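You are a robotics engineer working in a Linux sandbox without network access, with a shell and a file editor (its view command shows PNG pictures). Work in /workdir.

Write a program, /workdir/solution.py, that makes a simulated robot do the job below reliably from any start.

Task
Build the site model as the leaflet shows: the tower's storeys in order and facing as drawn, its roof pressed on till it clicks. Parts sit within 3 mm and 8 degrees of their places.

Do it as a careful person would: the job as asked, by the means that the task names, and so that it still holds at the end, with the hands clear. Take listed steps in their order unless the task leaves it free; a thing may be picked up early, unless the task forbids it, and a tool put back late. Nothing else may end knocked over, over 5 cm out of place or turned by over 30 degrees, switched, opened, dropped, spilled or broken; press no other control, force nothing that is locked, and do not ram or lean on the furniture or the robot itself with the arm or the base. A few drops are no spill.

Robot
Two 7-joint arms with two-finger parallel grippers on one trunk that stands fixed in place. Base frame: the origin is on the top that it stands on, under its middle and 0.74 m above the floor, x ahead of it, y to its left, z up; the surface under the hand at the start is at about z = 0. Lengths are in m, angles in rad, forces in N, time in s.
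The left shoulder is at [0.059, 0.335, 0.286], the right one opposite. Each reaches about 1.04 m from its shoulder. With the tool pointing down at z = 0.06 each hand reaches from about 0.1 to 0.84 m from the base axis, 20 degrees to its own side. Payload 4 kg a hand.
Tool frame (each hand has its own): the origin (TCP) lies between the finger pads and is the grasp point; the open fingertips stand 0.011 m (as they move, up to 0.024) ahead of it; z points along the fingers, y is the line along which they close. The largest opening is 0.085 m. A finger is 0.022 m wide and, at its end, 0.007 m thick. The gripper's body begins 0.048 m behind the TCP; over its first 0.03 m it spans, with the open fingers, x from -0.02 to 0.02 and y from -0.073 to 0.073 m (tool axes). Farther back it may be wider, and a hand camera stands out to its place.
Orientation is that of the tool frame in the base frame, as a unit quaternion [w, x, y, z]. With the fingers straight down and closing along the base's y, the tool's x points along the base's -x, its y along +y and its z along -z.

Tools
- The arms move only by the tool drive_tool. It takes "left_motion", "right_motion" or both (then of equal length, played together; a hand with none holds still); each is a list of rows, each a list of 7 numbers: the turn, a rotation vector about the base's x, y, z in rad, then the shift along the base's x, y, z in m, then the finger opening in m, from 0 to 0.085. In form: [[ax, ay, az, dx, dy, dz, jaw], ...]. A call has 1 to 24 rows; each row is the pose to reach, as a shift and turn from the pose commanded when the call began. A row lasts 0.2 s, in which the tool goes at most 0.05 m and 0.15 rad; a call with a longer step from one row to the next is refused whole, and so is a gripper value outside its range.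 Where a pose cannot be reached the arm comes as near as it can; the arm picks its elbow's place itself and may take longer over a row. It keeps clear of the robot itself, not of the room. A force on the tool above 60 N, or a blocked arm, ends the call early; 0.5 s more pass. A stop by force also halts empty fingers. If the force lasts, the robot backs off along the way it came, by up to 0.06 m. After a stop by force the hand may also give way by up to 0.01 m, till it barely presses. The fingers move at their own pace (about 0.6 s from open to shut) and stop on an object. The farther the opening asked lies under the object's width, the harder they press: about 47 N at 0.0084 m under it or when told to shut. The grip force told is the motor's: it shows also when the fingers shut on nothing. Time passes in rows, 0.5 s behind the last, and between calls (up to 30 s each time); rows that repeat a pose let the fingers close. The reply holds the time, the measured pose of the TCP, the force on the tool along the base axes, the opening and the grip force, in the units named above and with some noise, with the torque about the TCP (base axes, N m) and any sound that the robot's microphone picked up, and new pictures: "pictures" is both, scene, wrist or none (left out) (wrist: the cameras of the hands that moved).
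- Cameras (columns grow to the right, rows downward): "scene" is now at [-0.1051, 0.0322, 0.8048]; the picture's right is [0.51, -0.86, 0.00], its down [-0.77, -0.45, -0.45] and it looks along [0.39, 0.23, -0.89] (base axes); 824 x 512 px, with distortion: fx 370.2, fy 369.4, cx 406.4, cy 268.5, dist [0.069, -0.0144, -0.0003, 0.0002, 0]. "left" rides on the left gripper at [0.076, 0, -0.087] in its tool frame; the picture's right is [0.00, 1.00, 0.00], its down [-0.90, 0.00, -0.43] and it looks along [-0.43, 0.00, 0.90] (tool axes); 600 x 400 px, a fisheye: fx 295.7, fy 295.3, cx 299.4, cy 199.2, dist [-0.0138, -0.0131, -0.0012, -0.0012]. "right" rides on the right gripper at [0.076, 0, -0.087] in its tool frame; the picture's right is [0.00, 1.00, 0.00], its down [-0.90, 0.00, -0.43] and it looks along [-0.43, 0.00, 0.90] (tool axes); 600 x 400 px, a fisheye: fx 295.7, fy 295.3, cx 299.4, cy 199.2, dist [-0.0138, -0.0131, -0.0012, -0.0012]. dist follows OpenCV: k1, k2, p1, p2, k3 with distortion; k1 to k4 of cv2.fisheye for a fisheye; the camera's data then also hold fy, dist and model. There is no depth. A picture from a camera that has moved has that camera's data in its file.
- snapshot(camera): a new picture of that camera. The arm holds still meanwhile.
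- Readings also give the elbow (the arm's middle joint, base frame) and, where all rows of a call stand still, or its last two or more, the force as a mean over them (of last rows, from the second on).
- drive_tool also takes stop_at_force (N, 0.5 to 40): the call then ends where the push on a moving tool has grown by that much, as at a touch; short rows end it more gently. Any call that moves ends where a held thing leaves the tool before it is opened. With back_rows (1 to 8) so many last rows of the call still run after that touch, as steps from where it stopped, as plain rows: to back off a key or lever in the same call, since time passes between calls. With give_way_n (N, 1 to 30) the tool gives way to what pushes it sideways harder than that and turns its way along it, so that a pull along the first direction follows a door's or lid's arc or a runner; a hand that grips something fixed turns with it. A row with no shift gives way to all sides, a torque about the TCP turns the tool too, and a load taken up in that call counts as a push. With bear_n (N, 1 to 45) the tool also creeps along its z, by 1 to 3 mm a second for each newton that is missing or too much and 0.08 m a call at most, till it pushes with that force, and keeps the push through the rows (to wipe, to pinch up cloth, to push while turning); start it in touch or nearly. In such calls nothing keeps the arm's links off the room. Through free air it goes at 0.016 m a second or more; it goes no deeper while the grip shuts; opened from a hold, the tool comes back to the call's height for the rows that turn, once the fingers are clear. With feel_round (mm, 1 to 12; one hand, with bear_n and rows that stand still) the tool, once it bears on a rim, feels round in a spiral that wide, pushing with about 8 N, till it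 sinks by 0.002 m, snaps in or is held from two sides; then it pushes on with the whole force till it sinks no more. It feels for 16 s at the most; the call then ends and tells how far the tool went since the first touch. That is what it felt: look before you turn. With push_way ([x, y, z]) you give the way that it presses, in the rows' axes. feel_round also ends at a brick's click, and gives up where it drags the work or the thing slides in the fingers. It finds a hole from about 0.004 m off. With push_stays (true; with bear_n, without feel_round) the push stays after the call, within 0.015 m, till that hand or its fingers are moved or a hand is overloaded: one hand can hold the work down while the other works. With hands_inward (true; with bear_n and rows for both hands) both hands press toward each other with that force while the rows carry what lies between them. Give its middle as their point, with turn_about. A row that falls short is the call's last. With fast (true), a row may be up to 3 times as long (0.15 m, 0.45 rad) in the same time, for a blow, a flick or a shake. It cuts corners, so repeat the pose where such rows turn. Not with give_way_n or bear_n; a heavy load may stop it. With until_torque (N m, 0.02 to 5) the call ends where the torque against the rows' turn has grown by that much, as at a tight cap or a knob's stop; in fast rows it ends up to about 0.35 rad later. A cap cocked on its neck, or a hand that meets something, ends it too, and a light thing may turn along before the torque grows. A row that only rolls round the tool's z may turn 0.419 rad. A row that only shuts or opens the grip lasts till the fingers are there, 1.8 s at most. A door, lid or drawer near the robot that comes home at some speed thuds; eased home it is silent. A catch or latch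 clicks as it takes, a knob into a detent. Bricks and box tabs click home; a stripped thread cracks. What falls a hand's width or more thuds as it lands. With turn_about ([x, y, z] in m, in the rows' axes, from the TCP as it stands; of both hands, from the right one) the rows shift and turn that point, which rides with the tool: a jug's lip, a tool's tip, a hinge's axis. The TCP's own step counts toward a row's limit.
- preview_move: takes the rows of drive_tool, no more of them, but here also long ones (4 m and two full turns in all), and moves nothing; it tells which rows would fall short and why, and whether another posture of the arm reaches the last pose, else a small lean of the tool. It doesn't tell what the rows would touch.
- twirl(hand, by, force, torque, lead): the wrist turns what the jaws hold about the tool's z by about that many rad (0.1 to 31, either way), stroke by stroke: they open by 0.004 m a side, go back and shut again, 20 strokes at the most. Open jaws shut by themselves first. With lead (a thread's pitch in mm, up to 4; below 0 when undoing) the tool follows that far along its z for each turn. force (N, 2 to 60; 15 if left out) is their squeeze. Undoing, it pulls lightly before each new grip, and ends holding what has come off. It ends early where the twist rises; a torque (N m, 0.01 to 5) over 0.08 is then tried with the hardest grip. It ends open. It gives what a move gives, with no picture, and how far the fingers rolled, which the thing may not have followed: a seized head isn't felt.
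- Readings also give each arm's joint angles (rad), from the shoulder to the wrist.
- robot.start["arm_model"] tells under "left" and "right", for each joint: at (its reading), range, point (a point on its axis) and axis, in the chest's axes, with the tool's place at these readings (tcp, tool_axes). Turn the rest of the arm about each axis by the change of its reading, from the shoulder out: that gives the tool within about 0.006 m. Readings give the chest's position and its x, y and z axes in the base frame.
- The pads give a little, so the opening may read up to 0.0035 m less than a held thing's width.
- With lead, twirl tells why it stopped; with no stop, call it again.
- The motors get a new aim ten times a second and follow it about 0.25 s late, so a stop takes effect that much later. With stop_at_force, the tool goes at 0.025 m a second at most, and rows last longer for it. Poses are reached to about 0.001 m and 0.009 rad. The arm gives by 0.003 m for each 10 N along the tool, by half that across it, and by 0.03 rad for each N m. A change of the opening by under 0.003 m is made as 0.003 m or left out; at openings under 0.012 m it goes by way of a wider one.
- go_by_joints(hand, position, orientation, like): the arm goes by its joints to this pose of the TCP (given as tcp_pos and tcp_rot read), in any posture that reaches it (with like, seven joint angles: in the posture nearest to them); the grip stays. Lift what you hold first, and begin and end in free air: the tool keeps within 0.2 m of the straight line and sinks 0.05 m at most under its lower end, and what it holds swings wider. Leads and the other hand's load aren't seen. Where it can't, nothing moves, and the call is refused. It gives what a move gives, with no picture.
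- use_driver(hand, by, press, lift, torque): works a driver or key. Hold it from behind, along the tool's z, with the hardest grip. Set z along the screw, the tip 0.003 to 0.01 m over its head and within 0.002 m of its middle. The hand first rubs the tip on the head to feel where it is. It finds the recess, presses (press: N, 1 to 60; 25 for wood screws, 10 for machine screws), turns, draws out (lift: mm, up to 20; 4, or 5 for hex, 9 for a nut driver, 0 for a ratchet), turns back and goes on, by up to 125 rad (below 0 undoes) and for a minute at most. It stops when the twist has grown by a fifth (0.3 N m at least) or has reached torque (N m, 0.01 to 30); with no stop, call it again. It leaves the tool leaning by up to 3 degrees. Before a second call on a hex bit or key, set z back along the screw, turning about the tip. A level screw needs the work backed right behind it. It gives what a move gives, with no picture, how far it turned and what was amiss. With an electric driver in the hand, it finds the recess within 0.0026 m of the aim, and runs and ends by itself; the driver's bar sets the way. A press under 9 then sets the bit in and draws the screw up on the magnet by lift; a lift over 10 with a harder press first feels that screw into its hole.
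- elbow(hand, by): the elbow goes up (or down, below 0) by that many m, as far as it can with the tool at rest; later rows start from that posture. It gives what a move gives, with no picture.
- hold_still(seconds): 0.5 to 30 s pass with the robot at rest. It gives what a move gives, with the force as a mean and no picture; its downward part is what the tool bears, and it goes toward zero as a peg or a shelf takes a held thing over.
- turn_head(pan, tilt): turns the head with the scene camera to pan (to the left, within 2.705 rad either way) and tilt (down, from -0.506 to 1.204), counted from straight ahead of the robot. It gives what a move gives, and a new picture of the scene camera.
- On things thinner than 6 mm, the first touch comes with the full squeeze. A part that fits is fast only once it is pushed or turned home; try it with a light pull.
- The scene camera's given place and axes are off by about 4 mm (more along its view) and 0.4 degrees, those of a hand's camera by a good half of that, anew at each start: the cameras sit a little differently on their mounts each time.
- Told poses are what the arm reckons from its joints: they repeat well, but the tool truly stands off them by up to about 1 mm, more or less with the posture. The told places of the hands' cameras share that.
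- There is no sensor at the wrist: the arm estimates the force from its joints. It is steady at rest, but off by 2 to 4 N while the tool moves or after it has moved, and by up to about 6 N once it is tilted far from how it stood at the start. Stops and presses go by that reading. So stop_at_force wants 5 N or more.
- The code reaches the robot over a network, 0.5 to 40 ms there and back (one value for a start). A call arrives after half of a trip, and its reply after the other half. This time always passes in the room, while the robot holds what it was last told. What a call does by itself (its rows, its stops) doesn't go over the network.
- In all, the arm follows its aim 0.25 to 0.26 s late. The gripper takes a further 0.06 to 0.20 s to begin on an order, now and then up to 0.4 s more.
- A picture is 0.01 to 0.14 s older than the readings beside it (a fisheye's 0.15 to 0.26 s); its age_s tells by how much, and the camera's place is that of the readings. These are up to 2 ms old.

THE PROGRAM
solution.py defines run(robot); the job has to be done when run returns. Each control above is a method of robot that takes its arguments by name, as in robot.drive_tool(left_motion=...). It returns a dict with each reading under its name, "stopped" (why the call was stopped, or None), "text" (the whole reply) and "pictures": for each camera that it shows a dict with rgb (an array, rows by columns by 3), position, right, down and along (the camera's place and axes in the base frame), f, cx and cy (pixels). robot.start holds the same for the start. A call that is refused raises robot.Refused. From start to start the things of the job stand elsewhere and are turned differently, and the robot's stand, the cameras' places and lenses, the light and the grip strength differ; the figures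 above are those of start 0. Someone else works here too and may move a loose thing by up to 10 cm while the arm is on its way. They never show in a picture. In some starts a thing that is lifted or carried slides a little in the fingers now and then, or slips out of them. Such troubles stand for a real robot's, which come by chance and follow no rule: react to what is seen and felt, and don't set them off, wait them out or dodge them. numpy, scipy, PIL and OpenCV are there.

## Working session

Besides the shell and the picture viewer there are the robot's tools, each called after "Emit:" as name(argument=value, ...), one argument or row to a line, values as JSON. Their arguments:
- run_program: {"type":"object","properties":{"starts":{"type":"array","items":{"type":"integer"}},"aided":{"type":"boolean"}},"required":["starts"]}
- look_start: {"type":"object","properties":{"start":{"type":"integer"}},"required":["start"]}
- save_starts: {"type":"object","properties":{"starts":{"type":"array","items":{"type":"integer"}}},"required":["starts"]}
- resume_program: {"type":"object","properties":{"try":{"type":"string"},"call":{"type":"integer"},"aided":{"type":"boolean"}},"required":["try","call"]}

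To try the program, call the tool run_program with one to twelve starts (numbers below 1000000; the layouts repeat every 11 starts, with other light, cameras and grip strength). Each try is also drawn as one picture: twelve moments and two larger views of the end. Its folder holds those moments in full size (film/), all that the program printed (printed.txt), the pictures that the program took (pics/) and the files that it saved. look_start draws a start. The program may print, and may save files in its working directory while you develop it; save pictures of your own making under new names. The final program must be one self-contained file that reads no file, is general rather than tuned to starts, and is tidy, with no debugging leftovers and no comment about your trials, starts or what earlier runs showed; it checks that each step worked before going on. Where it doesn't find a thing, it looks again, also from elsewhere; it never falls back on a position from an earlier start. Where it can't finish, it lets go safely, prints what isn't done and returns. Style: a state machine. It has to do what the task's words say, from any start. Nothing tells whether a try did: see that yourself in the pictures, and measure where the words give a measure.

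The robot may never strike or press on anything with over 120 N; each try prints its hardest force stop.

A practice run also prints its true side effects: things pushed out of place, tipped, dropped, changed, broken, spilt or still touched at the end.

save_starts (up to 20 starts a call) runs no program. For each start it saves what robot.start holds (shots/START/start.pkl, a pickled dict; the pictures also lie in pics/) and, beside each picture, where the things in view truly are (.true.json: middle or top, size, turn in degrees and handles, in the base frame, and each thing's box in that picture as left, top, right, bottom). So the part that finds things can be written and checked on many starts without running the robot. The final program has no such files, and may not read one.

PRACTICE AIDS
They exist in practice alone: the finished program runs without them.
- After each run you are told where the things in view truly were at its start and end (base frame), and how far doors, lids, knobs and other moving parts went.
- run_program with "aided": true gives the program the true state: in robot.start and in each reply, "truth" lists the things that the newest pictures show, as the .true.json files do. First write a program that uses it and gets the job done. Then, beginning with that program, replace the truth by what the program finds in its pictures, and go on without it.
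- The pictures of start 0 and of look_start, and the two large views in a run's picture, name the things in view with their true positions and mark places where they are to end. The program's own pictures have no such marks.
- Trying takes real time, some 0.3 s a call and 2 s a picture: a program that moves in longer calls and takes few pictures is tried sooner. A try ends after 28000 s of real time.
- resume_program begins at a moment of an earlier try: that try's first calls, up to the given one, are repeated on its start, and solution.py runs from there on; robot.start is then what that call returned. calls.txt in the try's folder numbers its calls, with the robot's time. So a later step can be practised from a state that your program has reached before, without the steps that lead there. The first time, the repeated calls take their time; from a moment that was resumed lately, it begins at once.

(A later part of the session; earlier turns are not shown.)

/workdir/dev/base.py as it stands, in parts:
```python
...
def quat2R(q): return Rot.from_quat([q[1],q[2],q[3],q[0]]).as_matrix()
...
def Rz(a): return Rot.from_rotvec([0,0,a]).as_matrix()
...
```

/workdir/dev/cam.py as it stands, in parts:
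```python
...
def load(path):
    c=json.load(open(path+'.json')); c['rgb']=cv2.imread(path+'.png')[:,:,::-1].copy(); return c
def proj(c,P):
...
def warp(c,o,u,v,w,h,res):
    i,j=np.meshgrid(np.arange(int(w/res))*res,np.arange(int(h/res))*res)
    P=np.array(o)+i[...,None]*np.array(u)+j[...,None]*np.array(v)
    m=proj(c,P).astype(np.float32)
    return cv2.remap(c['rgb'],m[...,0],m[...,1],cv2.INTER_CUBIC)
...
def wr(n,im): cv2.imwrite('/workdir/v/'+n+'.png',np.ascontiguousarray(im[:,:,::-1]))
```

View /workdir/v/a.png

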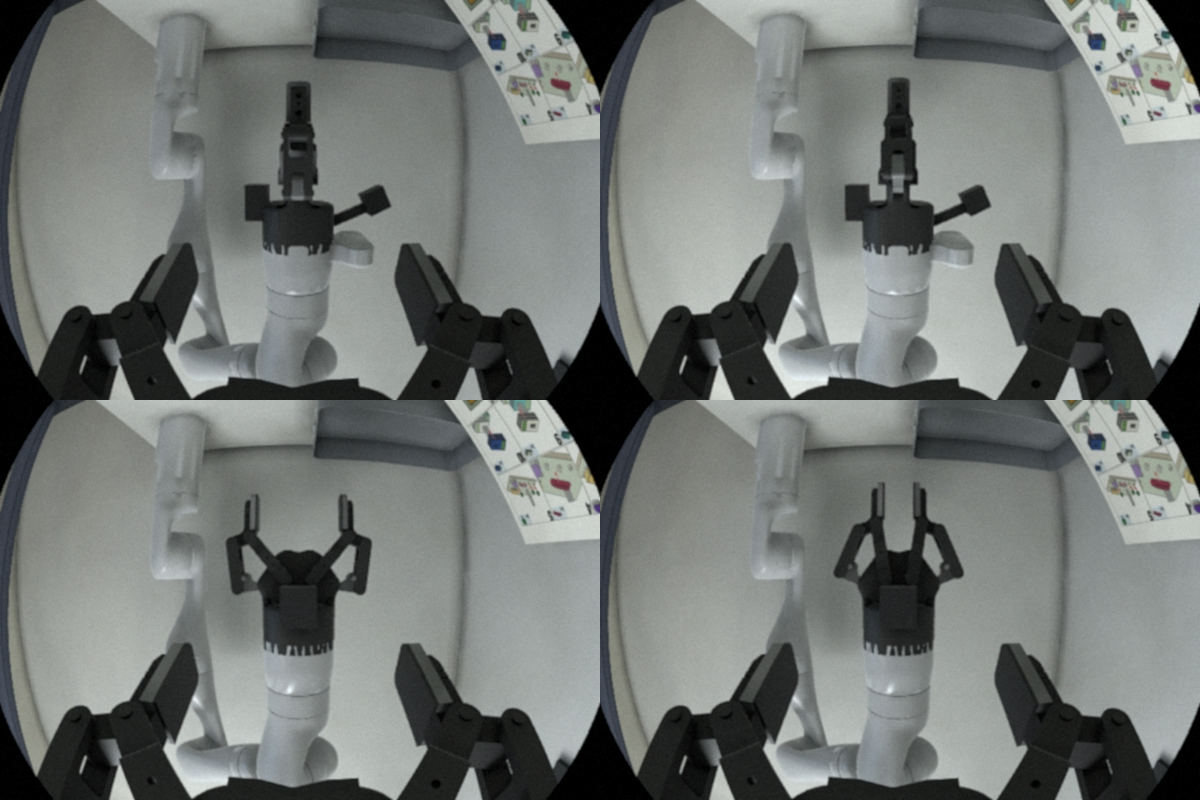

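View /workdir/v/b.png

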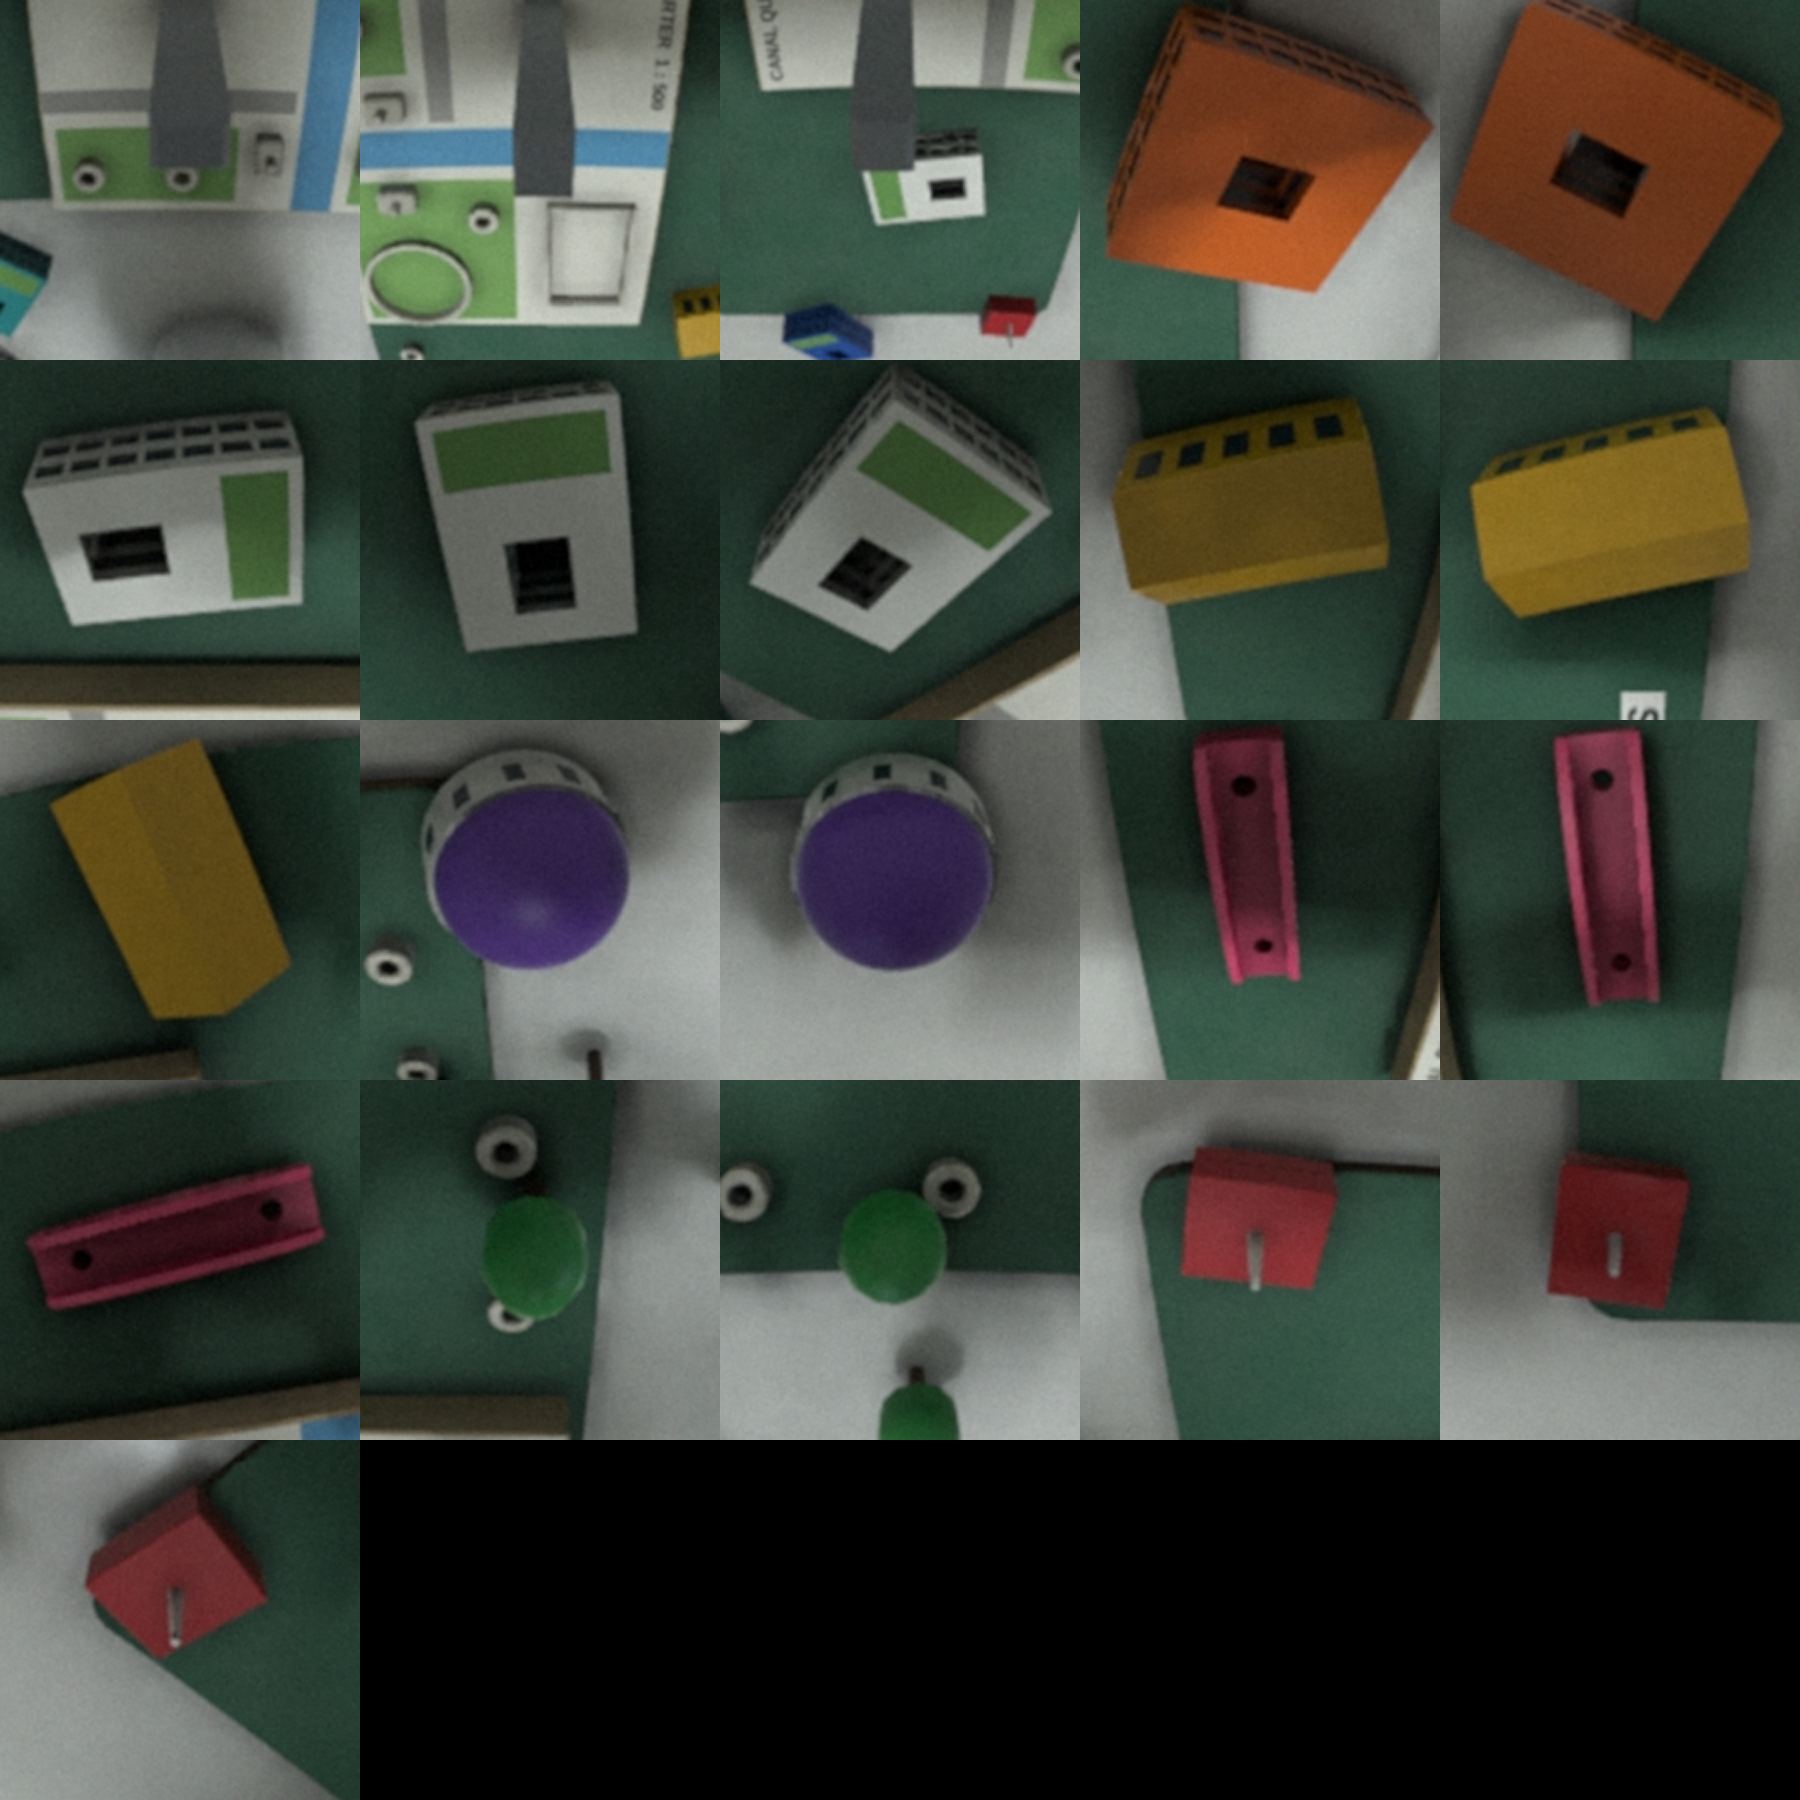

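```bash
cd /workdir; cat >> dev/cam.py <<'EOF'
def grid(im,x0,y0,res,step=0.01,sx=1,sy=1,gain=1.0):
    im=np.clip(im*gain,0,255).astype(np.uint8).copy(); H,W=im.shape[:2]; ov=im.copy()
    for k in range(-100,100):
        u=int(round((k*step-x0)/res*sx)); v=int(round((k*step-y0)/res*sy))
        if 0<=u<W:
            cv2.line(ov,(u,0),(u,H),(255,0,0) if k%5==0 else (0,120,255),1)
            if k%2==0: cv2.putText(im,str(round(k*step*1000)),(u+2,12),0,0.4,(255,255,0),1); cv2.putText(ov,str(round(k*step*1000)),(u+2,12),0,0.4,(255,255,0),1)
        if 0<=v<H:
            cv2.line(ov,(0,v),(W,v),(255,0,0) if k%5==0 else (0,120,255),1)
            if k%2==0: cv2.putText(im,str(round(k*step*1000)),(2,v-2),0,0.4,(255,255,0),1); cv2.putText(ov,str(round(k*step*1000)),(2,v-2),0,0.4,(255,255,0),1)
    return cv2.addWeighted(im,0.65,ov,0.35,0)
EOF
cat > /tmp/a.py <<'EOF'
import sys; sys.path.insert(0,'/workdir/dev')
from cam import *
from base import *
L=pickle.load(open('runs/005_start11/log.pkl','rb'))
out=[]
for i,ax in ((29,0),(33,1),(35,1)):
    c=L[i][2]['pictures']['left']; r=L[i+1][2]; p=np.array(r['right_tcp_pos']); R=quat2R(r['right_tcp_rot'])
    o=p+R[:,ax]*-0.11+R[:,2]*-0.26
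    out.append(grid(warp(c,o,R[:,ax],R[:,2],0.22,0.30,0.0004),-0.11,-0.26,0.0004,gain=2))
wr('a',np.hstack(out))
EOF
python3 /tmp/a.py
```

```text
(no output)
```

View /workdir/v/a.png

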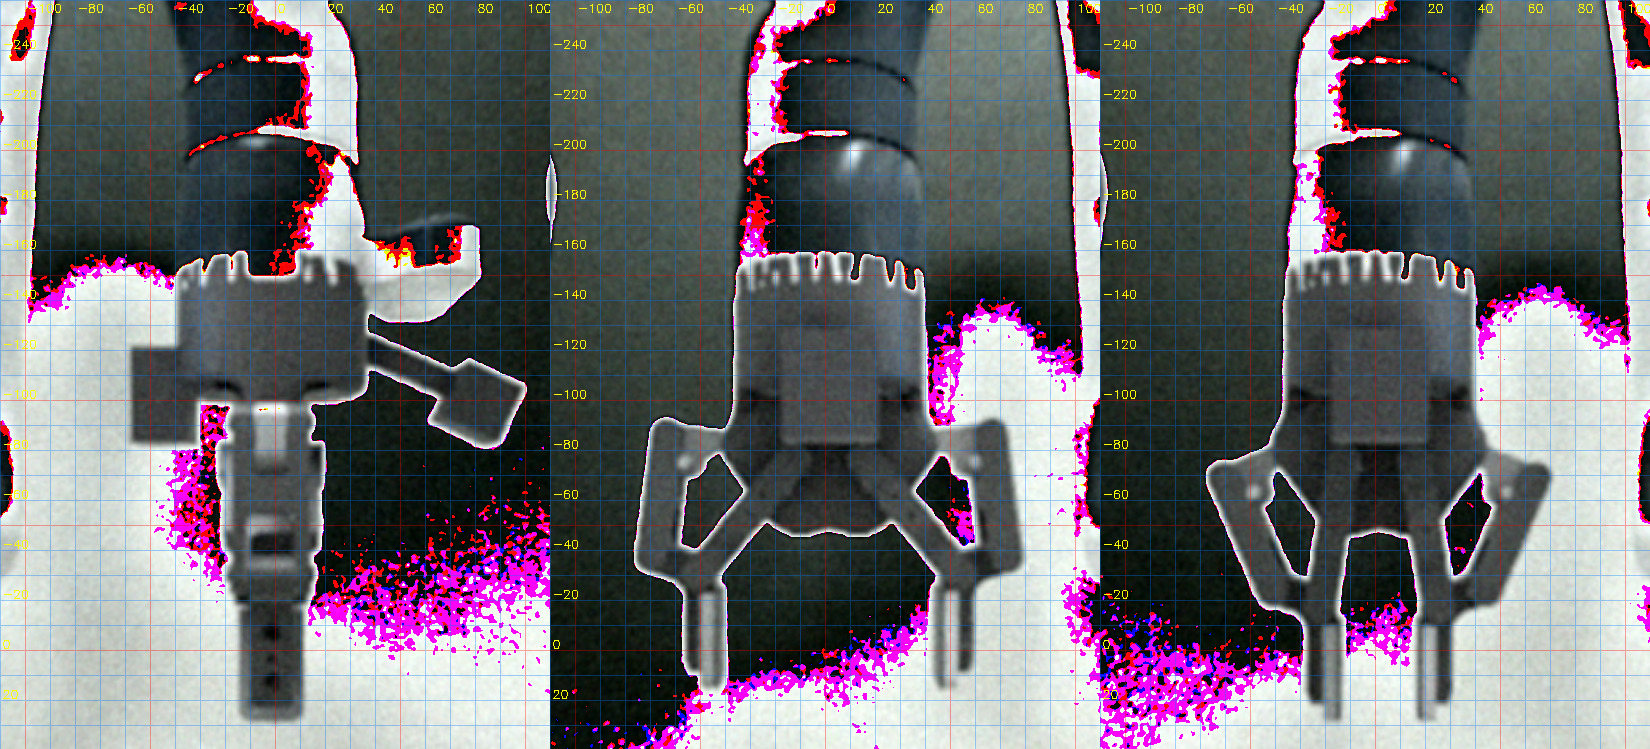

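```bash
cd /workdir; sed -i 's/np.clip(im\*gain,0,255)/np.clip(im.astype(float)*gain,0,255)/' dev/cam.py
cat > /tmp/a.py <<'EOF'
import sys; sys.path.insert(0,'/workdir/dev')
from cam import *
from base import *
L=pickle.load(open('runs/005_start11/log.pkl','rb'))
# plate frame: X = base x -0.286, Y = base y -0.3
out=[]
for i in (0,1,2,3):
    c=L[i][2]['pictures']['left']; print(c['position'])
    out.append(grid(warp(c,[0.286-0.09,0.3-0.13,0.024],[0,1,0],[1,0,0],0.26,0.18,0.0003),-0.13,-0.09,0.0003,gain=1.4))
wr('a',np.vstack([np.hstack(out[:2]),np.hstack(out[2:])]))
EOF
python3 /tmp/a.py
```

```text
[0.3846 0.2986 0.2754]
[0.2857 0.201  0.2756]
[0.2858 0.3989 0.2746]
[0.3126 0.24   0.1586]
```

View /workdir/v/a.png

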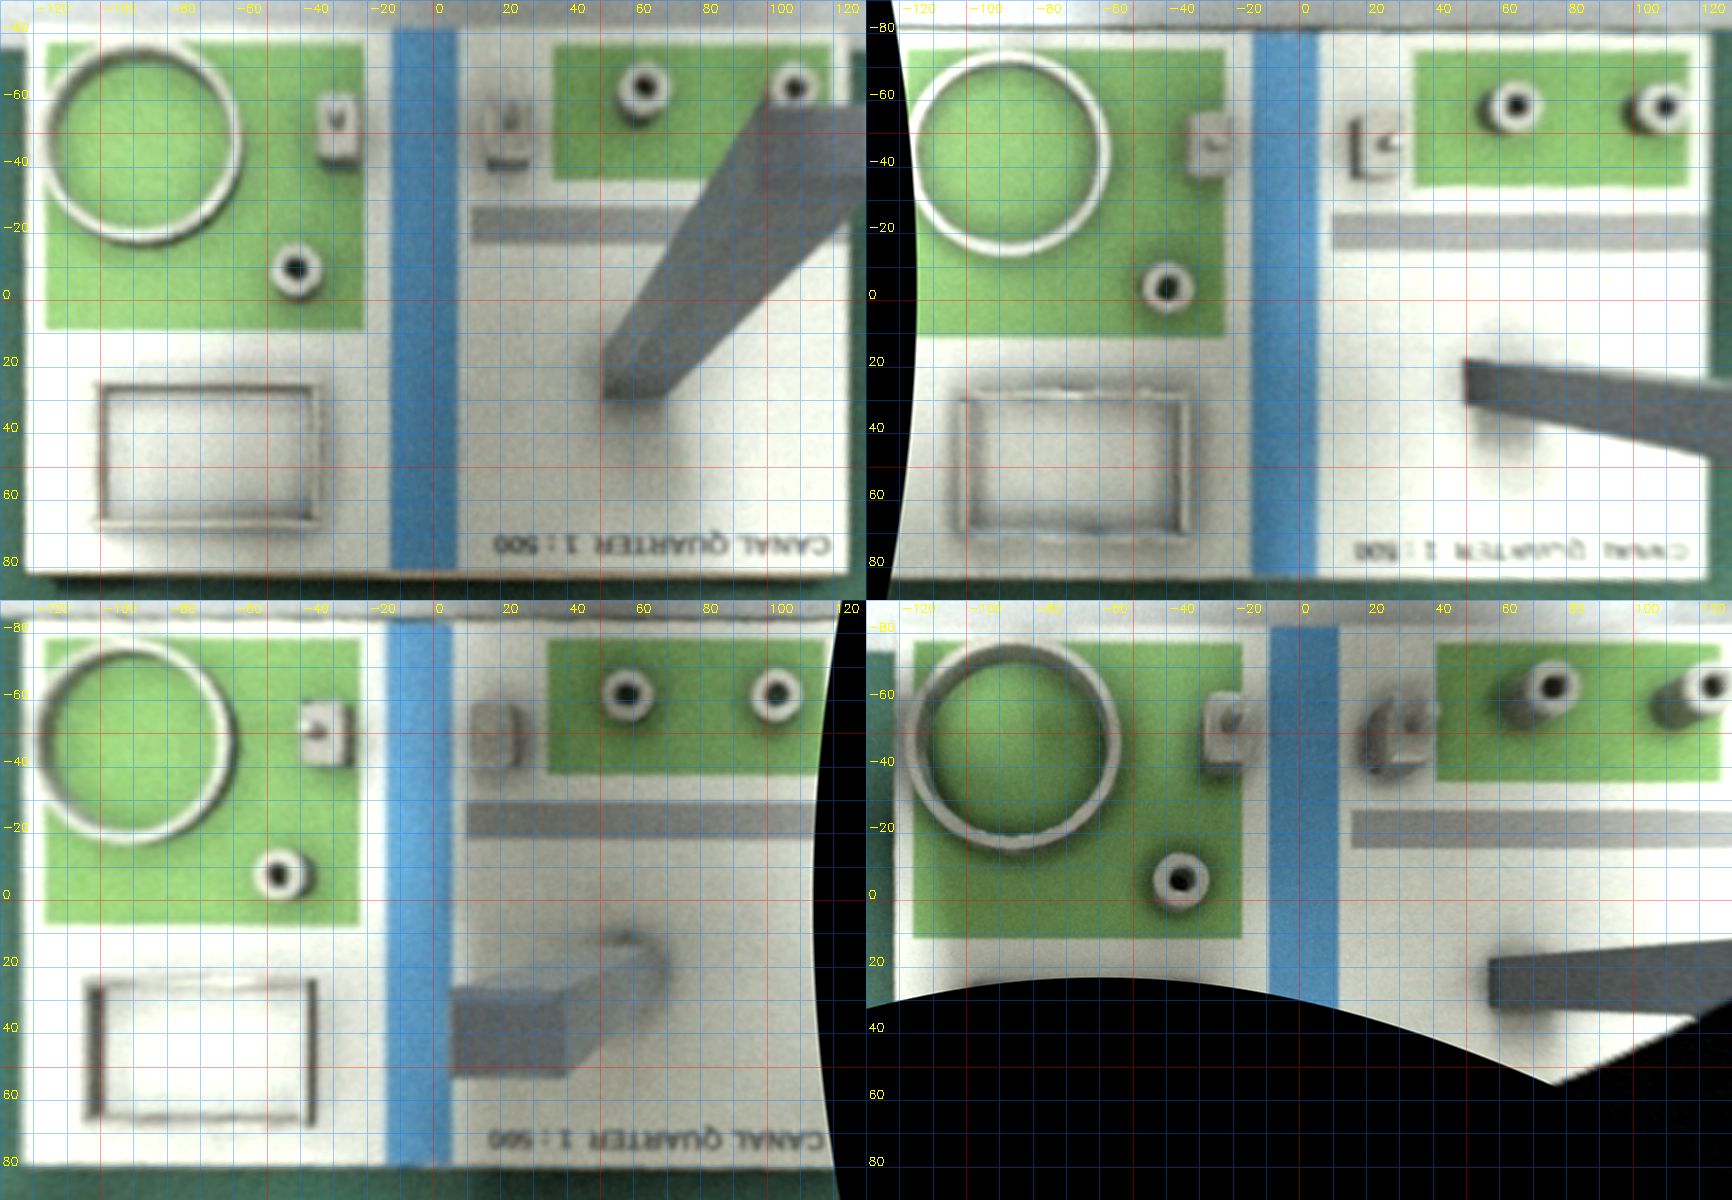

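```bash
cd /workdir; cat > dev/meas.py <<'EOF'
import sys; sys.path.insert(0,'/workdir/dev')
from cam import *
from base import *
from scipy.optimize import least_squares
np.set_printoptions(precision=2,suppress=True,linewidth=170)
def corr(c,x):
    # x: mount error in camera axes (mm, mrad)
    A=np.array([c['right'],c['down'],c['along']]); U,_,V=np.linalg.svd(A); A=U@V
    d=dict(c); d['position']=np.array(c['position'])+A.T@x[:3]*1e-3
    A=Rot.from_rotvec(x[3:6]*1e-3).as_matrix().T@A
    d['right'],d['down'],d['along']=A; return d
def seg(a,b,n,m=0.08):
    a=np.array(a,float);b=np.array(b,float); s=np.linspace(m,1-m,n)[:,None]
    return np.hstack([a+(b-a)*s,np.tile((b-a)/np.linalg.norm(b-a),(n,1))])
def rect(x0,x1,y0,y1,z,n=14):
    c=[(x0,y0,z),(x1,y0,z),(x1,y1,z),(x0,y1,z)]
    return np.vstack([seg(c[i],c[(i+1)%4],n) for i in range(4)])
def circ(x,y,z,r,n=24):
    a=np.arange(n)*2*np.pi/n
    return np.c_[x+r*np.cos(a),y+r*np.sin(a),z+0*a,-np.sin(a),np.cos(a),0*a]
def measure(c,P,T,rng,thr=8):
    if 'fl' not in c: c['fl']=cv2.GaussianBlur(c['rgb'].astype(np.float32),(0,0),0.6)
    u=proj(c,P); t=proj(c,P+T*1e-4)-u; t/=np.linalg.norm(t,axis=1)[:,None]+1e-12; n=np.c_[t[:,1],-t[:,0]]
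    s=np.arange(-rng-1.5,rng+1.51,0.5)
    pr=0
    for k in (-1,0,1):
        m=(u[:,None]+s[None,:,None]*n[:,None]+k*t[:,None]).astype(np.float32)
        pr=pr+cv2.remap(c['fl'],m[...,0],m[...,1],cv2.INTER_CUBIC)/3
    g=np.linalg.norm(pr[:,4:]-pr[:,:-4],axis=2); s=s[2:-2]
    pk=(g[:,1:-1]>=g[:,:-2])&(g[:,1:-1]>=g[:,2:])
    sc=g[:,1:-1]*pk*np.exp(-0.5*(s[1:-1]/rng)**2); i=sc.argmax(1)+1; r=np.arange(len(u))
    a,b,d=g[r,i-1],g[r,i],g[r,i+1]; off=s[i]+0.25*(a-d)/np.minimum(a-2*b+d,-1e-6)
    ok=(sc.max(1)>thr)&(u[:,1]>6)&(u[:,1]<370)&(np.hypot(u[:,0]-300,u[:,1]-200)<285)&~((u[:,1]>235)&(np.abs(u[:,0]-300)>85))
    return u+n*off[:,None],n,ok
def fit(fun,x0,cams,ranges,scale=0.3,prior=None,vis=None,thr=8):
    # fun(x,k)->(cam,P,T)
    x=np.array(x0,float)
    for rg in ranges:
        obs=[]
        for k in range(len(cams)):
            c,P,T=fun(x,k); c['fl']=cams[k].setdefault('fl',cv2.GaussianBlur(c['rgb'].astype(np.float32),(0,0),0.6))
            u,n,ok=measure(c,P,T,rg,thr)
            if vis: ok&=vis(x,k,c,P)
            obs.append((u,n,ok))
        def res(x):
            o=[]
            for k,(u,n,ok) in enumerate(obs):
                c,P,T=fun(x,k); o.append(((proj(c,P[ok])-u[ok])*n[ok]).sum(1))
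            o.append((x-np.array(x0))*(0.01 if prior is None else prior))
            return np.concatenate(o)
        r=least_squares(res,x,loss='cauchy',f_scale=max(scale,rg/6),max_nfev=15); x=r.x
    return x,np.median(np.abs(r.fun)),obs
def show(c,P,z=4,box=None,gain=1.5):
    u=proj(c,P)
    if box is None: box=(*np.maximum(u.min(0)-12,0).astype(int),*(u.max(0)+12).astype(int))
    im=cv2.resize(np.clip(c['rgb'][box[1]:box[3],box[0]:box[2]]*float(gain),0,255).astype(np.uint8),None,fx=z,fy=z,interpolation=cv2.INTER_CUBIC)
    for p in (u-box[:2]+0.5)*z-0.5: cv2.circle(im,(int(p[0]*16),int(p[1]*16)),16,(255,0,255),-1,cv2.LINE_AA,4)
    return im
def tile(ims,n):
    H=max(i.shape[0] for i in ims);W=max(i.shape[1] for i in ims)
    ims=[np.pad(i,((0,H-i.shape[0]),(0,W-i.shape[1]),(0,0))) for i in ims]; ims+=[ims[0]*0]*(-len(ims)%n)
    return np.vstack([np.hstack(ims[k:k+n]) for k in range(0,len(ims),n)])
def getpics(path,tags):
    return [r['pictures'][c] for t,c,r in pickle.load(open(path,'rb')) if t in tags]
EOF
cat > /tmp/a.py <<'EOF'
import sys; sys.path.insert(0,'/workdir/dev')
from meas import *
out={}
for name,cams,O in (('11',[c for i,c in enumerate(getpics('runs/005_start11/log.pkl',('plate','core'))) if i!=7],[.286,.3,0]),('4',getpics('runs/004_start4/log.pkl',('',))[:15],[.286,-.2,0])):
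    def fun(x,k):
        z=x[6]; 
        E=np.vstack([rect(-80,80,-120,120,z,25),rect(-80,80,x[7],x[8],z,20)[[*range(20),*range(40,60)]],rect(*x[9:13],z),rect(*x[13:17],z),rect(x[17],x[18],x[19],120,z)])
        R=Rz(x[22]*1e-3)
        return corr(cams[k],x),(E[:,:3]@R.T+[x[20],x[21],0])*1e-3+O,E[:,3:]@R.T
    x0=[0]*6+[28,-13,7,-75,9,-114,-21,-75,-35,35,115,-27,-16,11,0,0,0]
    x,m,obs=fit(fun,x0,cams,[5,4,3,2,1.5,1.5])
    print(name,'cam',x[:6],'z',x[6],x[7:9],x[9:13],x[13:17],x[17:20],'pose',x[20:],m)
    out[name]=x
    for k in range(len(cams)):
        c,P,T=fun(x,k); u,n,ok=obs[k]; print('%.2f'%np.median(np.abs(((proj(c,P[ok])-u[ok])*n[ok]).sum(1))),end=' ')
    print()
pickle.dump(out,open('dev/cal.pkl','wb'))
EOF
python3 /tmp/a.py
```

```text
11 cam [ 2.62 -0.08  3.22 -4.89 -2.9  -3.35] z 29.52160856171389 [-14.06   5.56] [ -75.      8.89 -114.49  -21.66] [-74.85 -35.26  33.16 113.87] [-27.4  -16.44   9.32] pose [ 0.35 -0.17 -0.72] 0.19982481386345705
0.21 0.16 0.17 0.29 0.26 0.21 0.13 0.26 0.20 0.18 
4 cam [-2.53  1.02  0.27 -3.5  -0.63  3.22] z 30.628450944840097 [-13.75   5.9 ] [ -74.26    9.63 -114.41  -21.42] [-74.25 -34.67  33.43 114.43] [-26.78 -15.81   9.59] pose [ 0.4  -0.76 -4.85] 0.1694380167348865
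0.08 0.79 0.21 0.21 0.49 0.16 0.21 0.54 0.24 0.25 0.07 0.08 0.07 0.09 0.79 
```

```bash
cd /workdir; cat > /tmp/a.py <<'EOF'
import sys; sys.path.insert(0,'/workdir/dev')
from meas import *
cal=pickle.load(open('dev/cal.pkl','rb'))
def printE(p,z=30): return np.vstack([rect(-80,80,-120,120,z,25),rect(-80,80,p[0],p[1],z,20)[[*range(20),*range(40,60)]],rect(*p[2:6],z),rect(*p[6:10],z),rect(p[10],p[11],p[12],120,z)])
p=np.array([-14,5.7,-74.7,9.2,-114.4,-21.6,-74.7,-35,33.3,114.2,-27.1,-16.1,9.5])
cams=[]
for name,cs,O in (('11',[c for i,c in enumerate(getpics('runs/005_start11/log.pkl',('plate','core'))) if i!=7],[.286,.3,0]),('4',getpics('runs/004_start4/log.pkl',('',))[:14],[.286,-.2,0])):
    for c in cs:
        c=corr(c,cal[name]); c['position']=c['position']-O; cams.append(c)
for it in range(2):
    E=printE(p)
    for k,c in enumerate(cams):
        x,m,_=fit(lambda x,_:(corr(c,x),E[:,:3]*1e-3,E[:,3:]),np.zeros(6),[c],[3,2,1.5],prior=0.1)
        cams[k]=corr(c,x)
        if it==0: print(k,x,'%.2f'%m)
    p,m,_=fit(lambda x,k:(cams[k],printE(x)[:,:3]*1e-3,printE(x)[:,3:]),p,cams,[1.5,1.5]); print(p,m)
pickle.dump(cams,open('dev/platecams.pkl','wb'))
EOF
python3 /tmp/a.py
```

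```text
0 [-0.74  1.67 -0.74  5.03  1.56 -0.55] 0.11
1 [ 0.47  1.49 -1.52  2.32 -1.41 -1.06] 0.10
2 [-1.22  2.03 -1.87  5.46  4.97  2.25] 0.15
3 [-0.52  1.2  -0.08  3.5   1.76  2.85] 0.15
4 [-0.22  1.41 -0.53  5.26  1.04  1.27] 0.11
5 [-0.21  0.8  -1.52  1.65 -0.57 -1.72] 0.16
6 [-0.24  0.73 -0.12  1.42  1.11 -0.77] 0.11
7 [-1.67  0.77 -0.66  0.98  3.29  1.14] 0.11
8 [-1.86  1.66 -1.93  3.88  6.56  3.73] 0.10
9 [-0.06  1.4  -1.44 -1.08  0.8  -2.59] 0.08
10 [ 0.56 -1.53 -0.09 -4.85  1.14 -3.82] 0.11
11 [ 0.07 -1.25 -0.19 -4.08 -0.29 -2.16] 0.13
12 [ 0.56 -1.71  0.32 -6.87  0.17 -3.92] 0.12
13 [ 1.43 -0.28  0.7  -0.49 -3.73 -6.92] 0.10
14 [ 1.73 -0.31  1.35 -0.11 -0.58 -5.35] 0.10
15 [ 0.81  1.27  0.48  2.84  1.85 -4.15] 0.04
16 [ 1.36  3.3   1.15 10.55  0.34 -5.67] 0.09
17 [ 1.57 -1.01 -0.62 -3.6   0.39 -4.77] 0.12
18 [ 0.47 -0.89 -0.39 -1.64  2.48 -4.68] 0.09
19 [ 0.14  2.    0.7   4.27 -1.77 -6.36] 0.12
20 [ 1.81  0.62 -0.09  0.84 -0.81 -5.78] 0.07
21 [ 1.74  0.23 -0.2   0.4  -0.25 -5.7 ] 0.05
22 [ 1.75  0.29 -0.28  0.68 -0.85 -5.4 ] 0.06
23 [ 1.28  0.15 -0.21  0.4   0.57 -5.42] 0.07
[ -13.95    5.71  -74.7     9.25 -114.64  -21.6   -74.66  -35.     33.34  114.44  -27.12  -16.13    9.41] 0.08825358003113988
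[ -13.95    5.71  -74.69    9.29 -114.68  -21.61  -74.67  -35.     33.36  114.49  -27.13  -16.14    9.41] 0.08306982368061364
```

```bash
cd /workdir; cat > /tmp/a.py <<'EOF'
import sys; sys.path.insert(0,'/workdir/dev')
from meas import *
cams=pickle.load(open('dev/platecams.pkl','rb'))
def run(name,f,x0,ks,rg=[4,3,2,1.5,1.2]):
    cs=[cams[k] for k in ks]
    x,m,_=fit(lambda x,k:(cs[k],f(x)[:,:3]*1e-3,f(x)[:,3:]),x0,cs,rg); print(name,x,'%.2f'%m); return x,[show(c,f(x)[:,:3]*1e-3,gain=1.2,z=5 if name!='ring' else 2) for c in cs]
ims=[]
x,i=run('ring',lambda x:np.vstack([circ(*x[:3],x[3],40),circ(*x[:3],x[4],40)]),[-45,-86,36,26.5,29.5],[0,1,2,3,4,10,12,13,14,17,18])
for c,ks in (((-4,-42),[0,1,2,3,4,5,6,10,11,12,13,14]),((-58,58),[0,1,2,3,6,7,10,12,15,16,17,18]),((-58,100),[1,2,3,6,7,15,16,17,18,19])):
    x,i=run('sock',lambda x:np.vstack([circ(*x[:3],x[3]),circ(*x[:3],x[4])]),[*c,39,3.5,7.5],ks); 
ims+=i[3:7]
for c,ks in (((-46,-29),[0,1,2,3,6,10,12,13,14,17]),((-46,21),[0,1,2,3,6,7,10,12,14,16,17])):
    x,i=run('abut',lambda x:rect(x[0]-x[3],x[0]+x[3],x[1]-x[4],x[1]+x[4],x[2]),[*c,38,9,6],ks); ims+=i[3:5]+i[6:8]
def core(x):
    c=[(x[0]+a*x[3],x[1]+b*x[4]) for a in(-1,1) for b in (-1,1)]
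    return np.vstack([rect(x[0]-x[3],x[0]+x[3],x[1]-x[4],x[1]+x[4],x[2])]+[seg((*p,30),(*p,x[2]),20) for p in c])
x,i=run('core',core,[24,60,146,7,9],[0,1,2,7,8,9,10,15,16,17,18,19,20])
wr('a',tile(ims,4))
ims=[]
for k in (4,5,11,13):
    ims.append(grid(warp(cams[k],[0.02,-0.105,0.036],[0,1,0],[1,0,0],0.08,0.055,0.0001),-0.105,0.02,0.0001,gain=1.2))
wr('b',tile(ims,2))
EOF
python3 /tmp/a.py
```

```text
ring [-43.38 -85.32  35.86  26.14  29.12] 0.18
sock [ -5.44 -40.23  38.14   3.12   7.15] 0.23
sock [-56.59  58.1   38.35   2.96   6.98] 0.19
sock [-56.52 100.19  38.56   2.91   7.04] 0.18
abut [-45.65 -28.19  38.41   9.04   6.03] 0.19
abut [-44.73  20.15  38.96   8.52   6.53] 0.31
core [ 21.75  57.04 144.82   6.99   9.  ] 0.26
```

View /workdir/v/a.png

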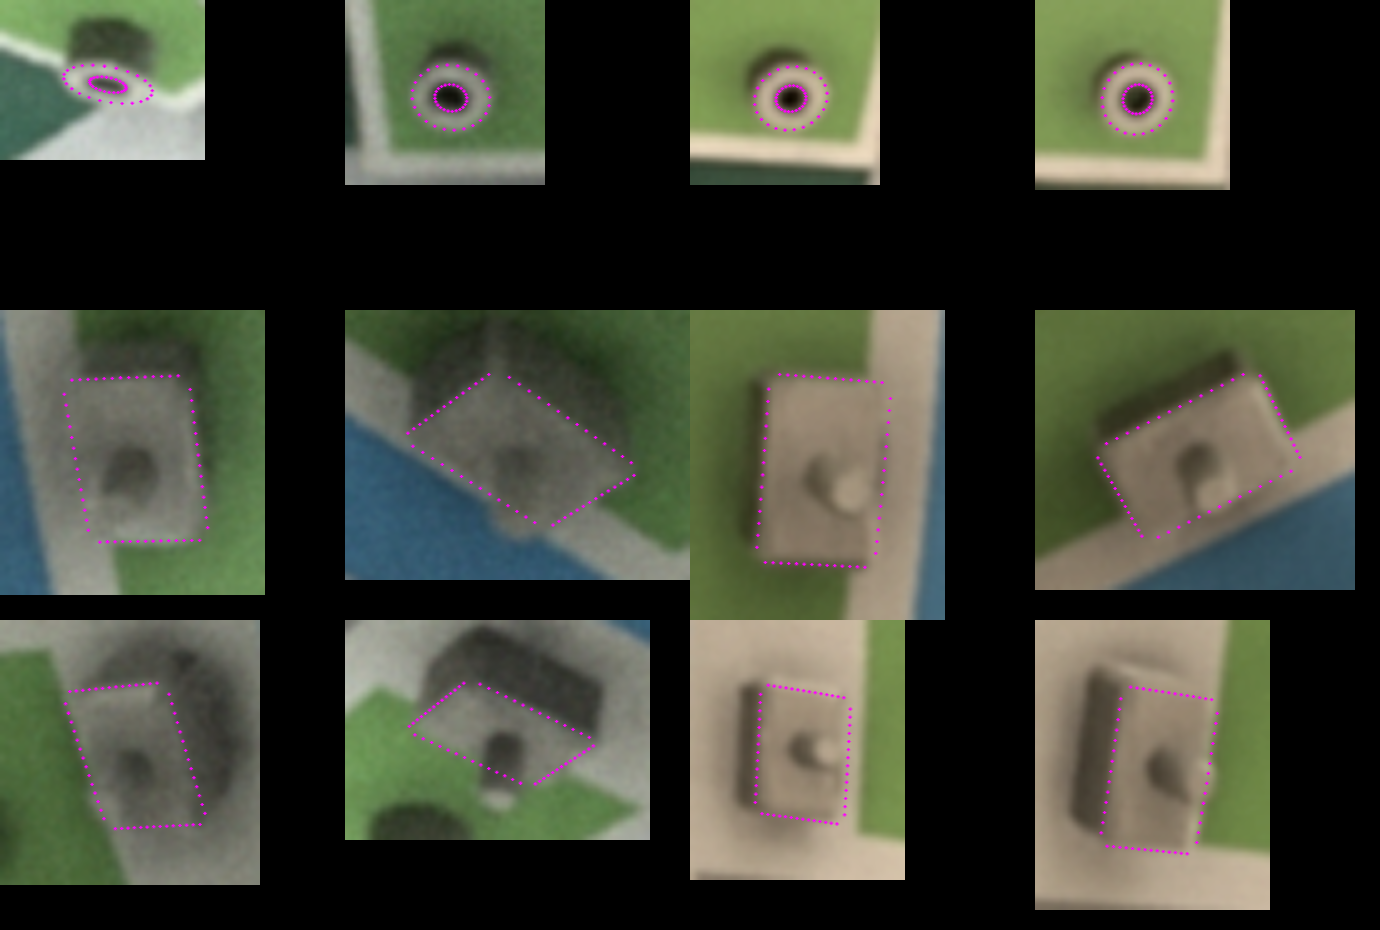

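View /workdir/v/b.png

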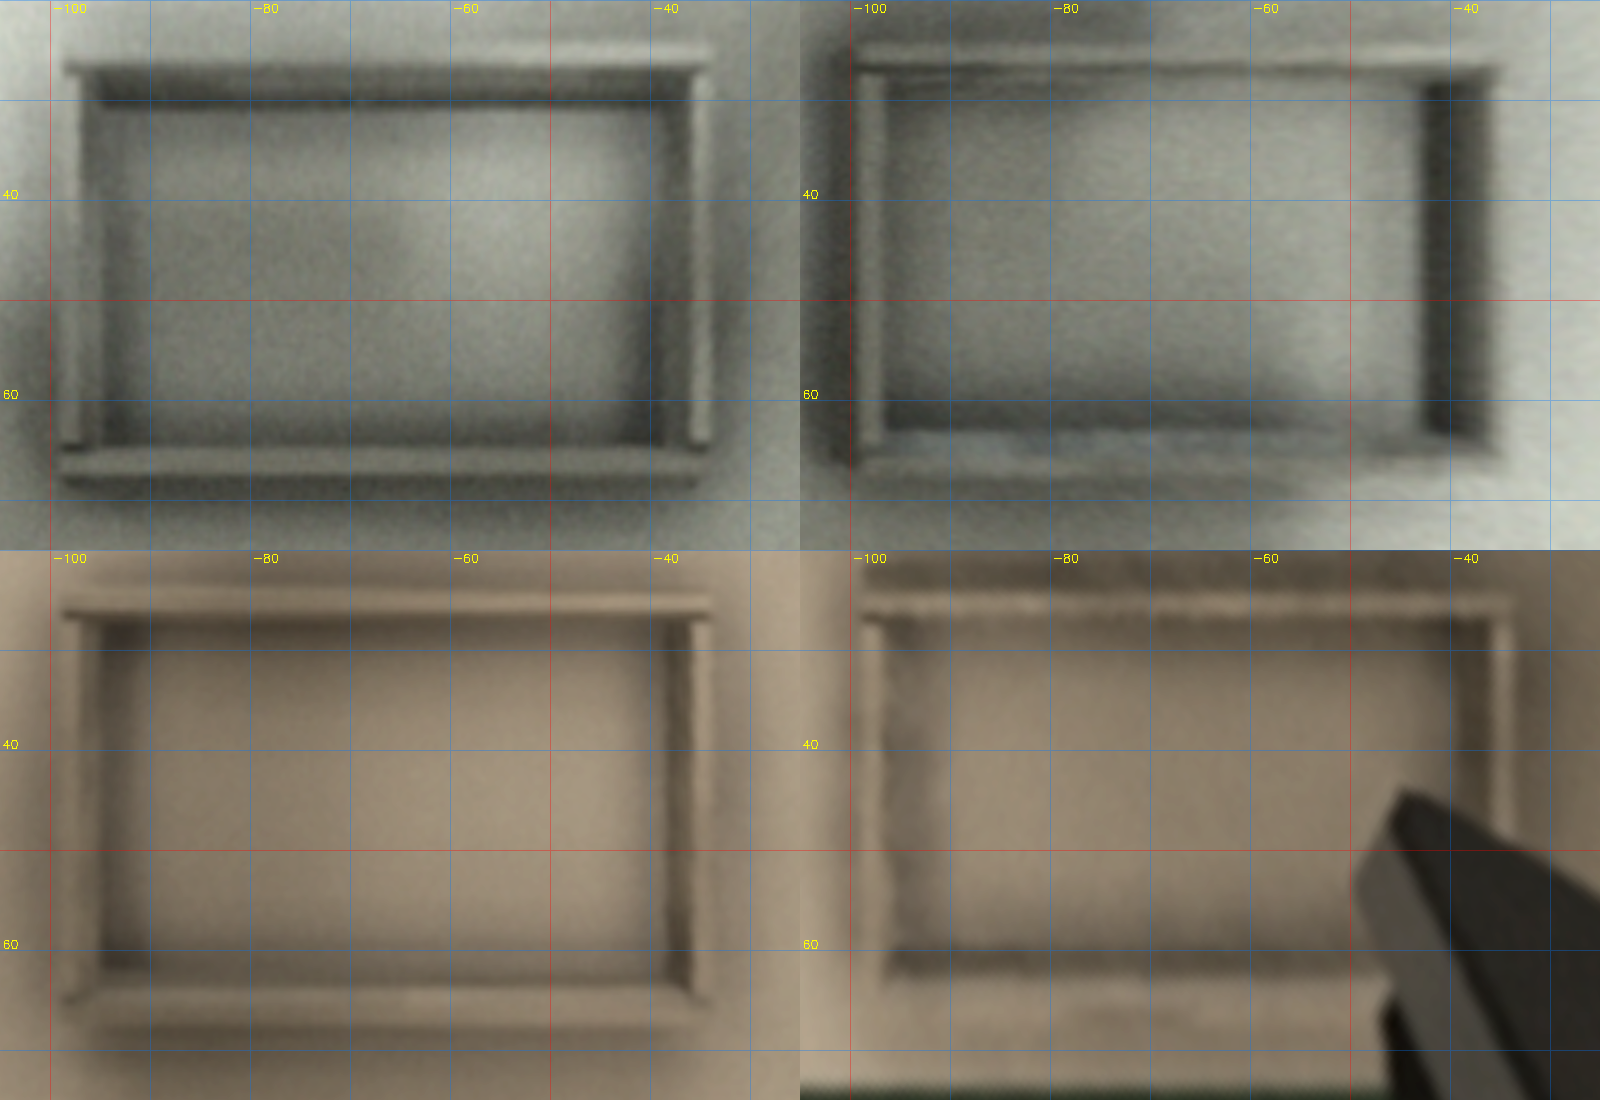

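```bash
cd /workdir
cat > /tmp/a.py <<'EOF'
import sys; sys.path.insert(0,'/workdir/dev')
from meas import *
cal=pickle.load(open('dev/cal.pkl','rb'))
def cs(n): return [corr(c,cal['11']) for c in getpics('runs/005_start11/log.pkl',(n,))]
def posed(E,x):
    R=Rot.from_rotvec(x[3:6]*1e-2).as_matrix(); return (E[:,:3]@R.T+x[:3])*1e-3,E[:,3:]@R.T,R
def fitpose(C,E,x0):
    x,m,_=fit(lambda x,k:(C[k],*posed(E,x)[:2]),x0,C,[6,4,3,2,1.5]); print(x,m)
    out=[]
    for c in C:
        y,m,_=fit(lambda y,k:(c,*posed(E,y)[:2]),x,[c],[2,1.5],prior=1.0); print('  ',y-x,m)
        R=posed(E,y)[2]; d=dict(c); d['position']=R.T@(c['position']-y[:3]*1e-3)
        for a in ('right','down','along'): d[a]=R.T@c[a]
        out.append(d)
    return out
d=np.radians(100)
W=fitpose(cs('white storey block'),rect(-29,29,-21,21,22),[292,484,8,0,0,8*d])
O=fitpose(cs('orange storey block'),rect(-29,29,-29,29,22),[452,495,7,0,19,-25*d])
H=fitpose(cs('market hall'),np.vstack([seg((a*29,-18*b,24),(a*29,0,37),8) for a in (-1,1) for b in (-1,1)]+[seg((-29,y,z),(29,y,z),14) for y,z in((-18,24),(18,24),(0,37))]),[419,177,8,0,0,14*d])
Rf=fitpose(cs('tower roof'),rect(-17,17,-15,15,16),[229,621,8,0,0,172*d])
def rel(c,t,yaw):
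    R=Rz(np.radians(yaw)); d=dict(c); d['position']=R.T@(c['position']-np.array(t)*1e-3)
    for a in ('right','down','along'): d[a]=R.T@c[a]
    return d
Bg=[rel(c,[414,329,8],-85) for c in cs('foot bridge')]
pickle.dump(dict(W=W,O=O,H=H,R=Rf,B=Bg,T=[rel(c,[218,95,8],0) for c in cs('model tree')],D=[rel(c,[181,-14,0],0) for c in cs('planetarium dome')]),open('dev/partcams.pkl','wb'))
r=0.00012
def top(c,z,w=0.036,h=0.024): return grid(warp(c,[-w,-h,z],[1,0,0],[0,1,0],2*w,2*h,r),-w,-h,r,gain=1.8)
def side(c,y,w=0.036):
    y=y*np.sign(c['position'][1]); return grid(warp(c,[-w,y,-0.004],[1,0,0],[0,0,1],2*w,0.048,r),-w,-0.004,r,gain=1.8)
def end(c,x,w=0.036):
    x=x*np.sign(c['position'][0]); return grid(warp(c,[x,-w,-0.004],[0,1,0],[0,0,1],2*w,0.048,r),-w,-0.004,r,gain=1.8)
wr('a',tile([top(W[1],.022),side(W[0],.021),end(W[2],.029),top(O[0],.022),side(O[0],.029),side(H[0],.018),top(Bg[2],.008),side(Bg[2],.009),side(Rf[0],.015)],3))
EOF
python3 /tmp/a.py
```

```text
[291.8  482.38   8.11  -1.68   2.13  14.21] 0.3384024373954736
   [ 0.5   1.12  0.65  1.31 -0.95 -0.66] 0.08309726829009288
   [ 0.74  0.    1.3   1.76 -1.85 -0.26] 0.10658942084145864
   [ 1.45  1.36  1.95  0.01 -2.72  0.6 ] 0.12074049018441005
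[451.78 494.62   7.31  -0.57  18.05 -42.96] 0.21432956219190663
   [ 0.64  1.46  1.17 -2.86  0.64  0.06] 0.13217708580510173
   [-0.19 -0.4   0.54 -1.33  0.03 -0.34] 0.15897733479812381
[418.68 176.34   8.36  -0.66   0.77  23.42] 0.5376129248722608
   [-0.38  0.4  -0.02  1.22 -0.32  0.11] 0.11084827876682368
   [ 0.63  0.41  0.35 -0.21  0.01 -0.1 ] 0.176667436596234
   [ 0.66 -0.05  1.03  1.75 -1.68 -0.09] 0.17375341971641667
[228.76 619.51   6.3    1.94  -1.19 298.74] 0.34928041979058094
   [ 0.59  0.8   1.01 -0.08 -0.03  0.21] 0.1869152079081463
   [-0.02 -0.09  1.08 -0.01  0.03  0.29] 0.1476409433636991
   [-0.    0.01 -0.03  0.06 -0.17 -0.15] 0.13237360878391785
```

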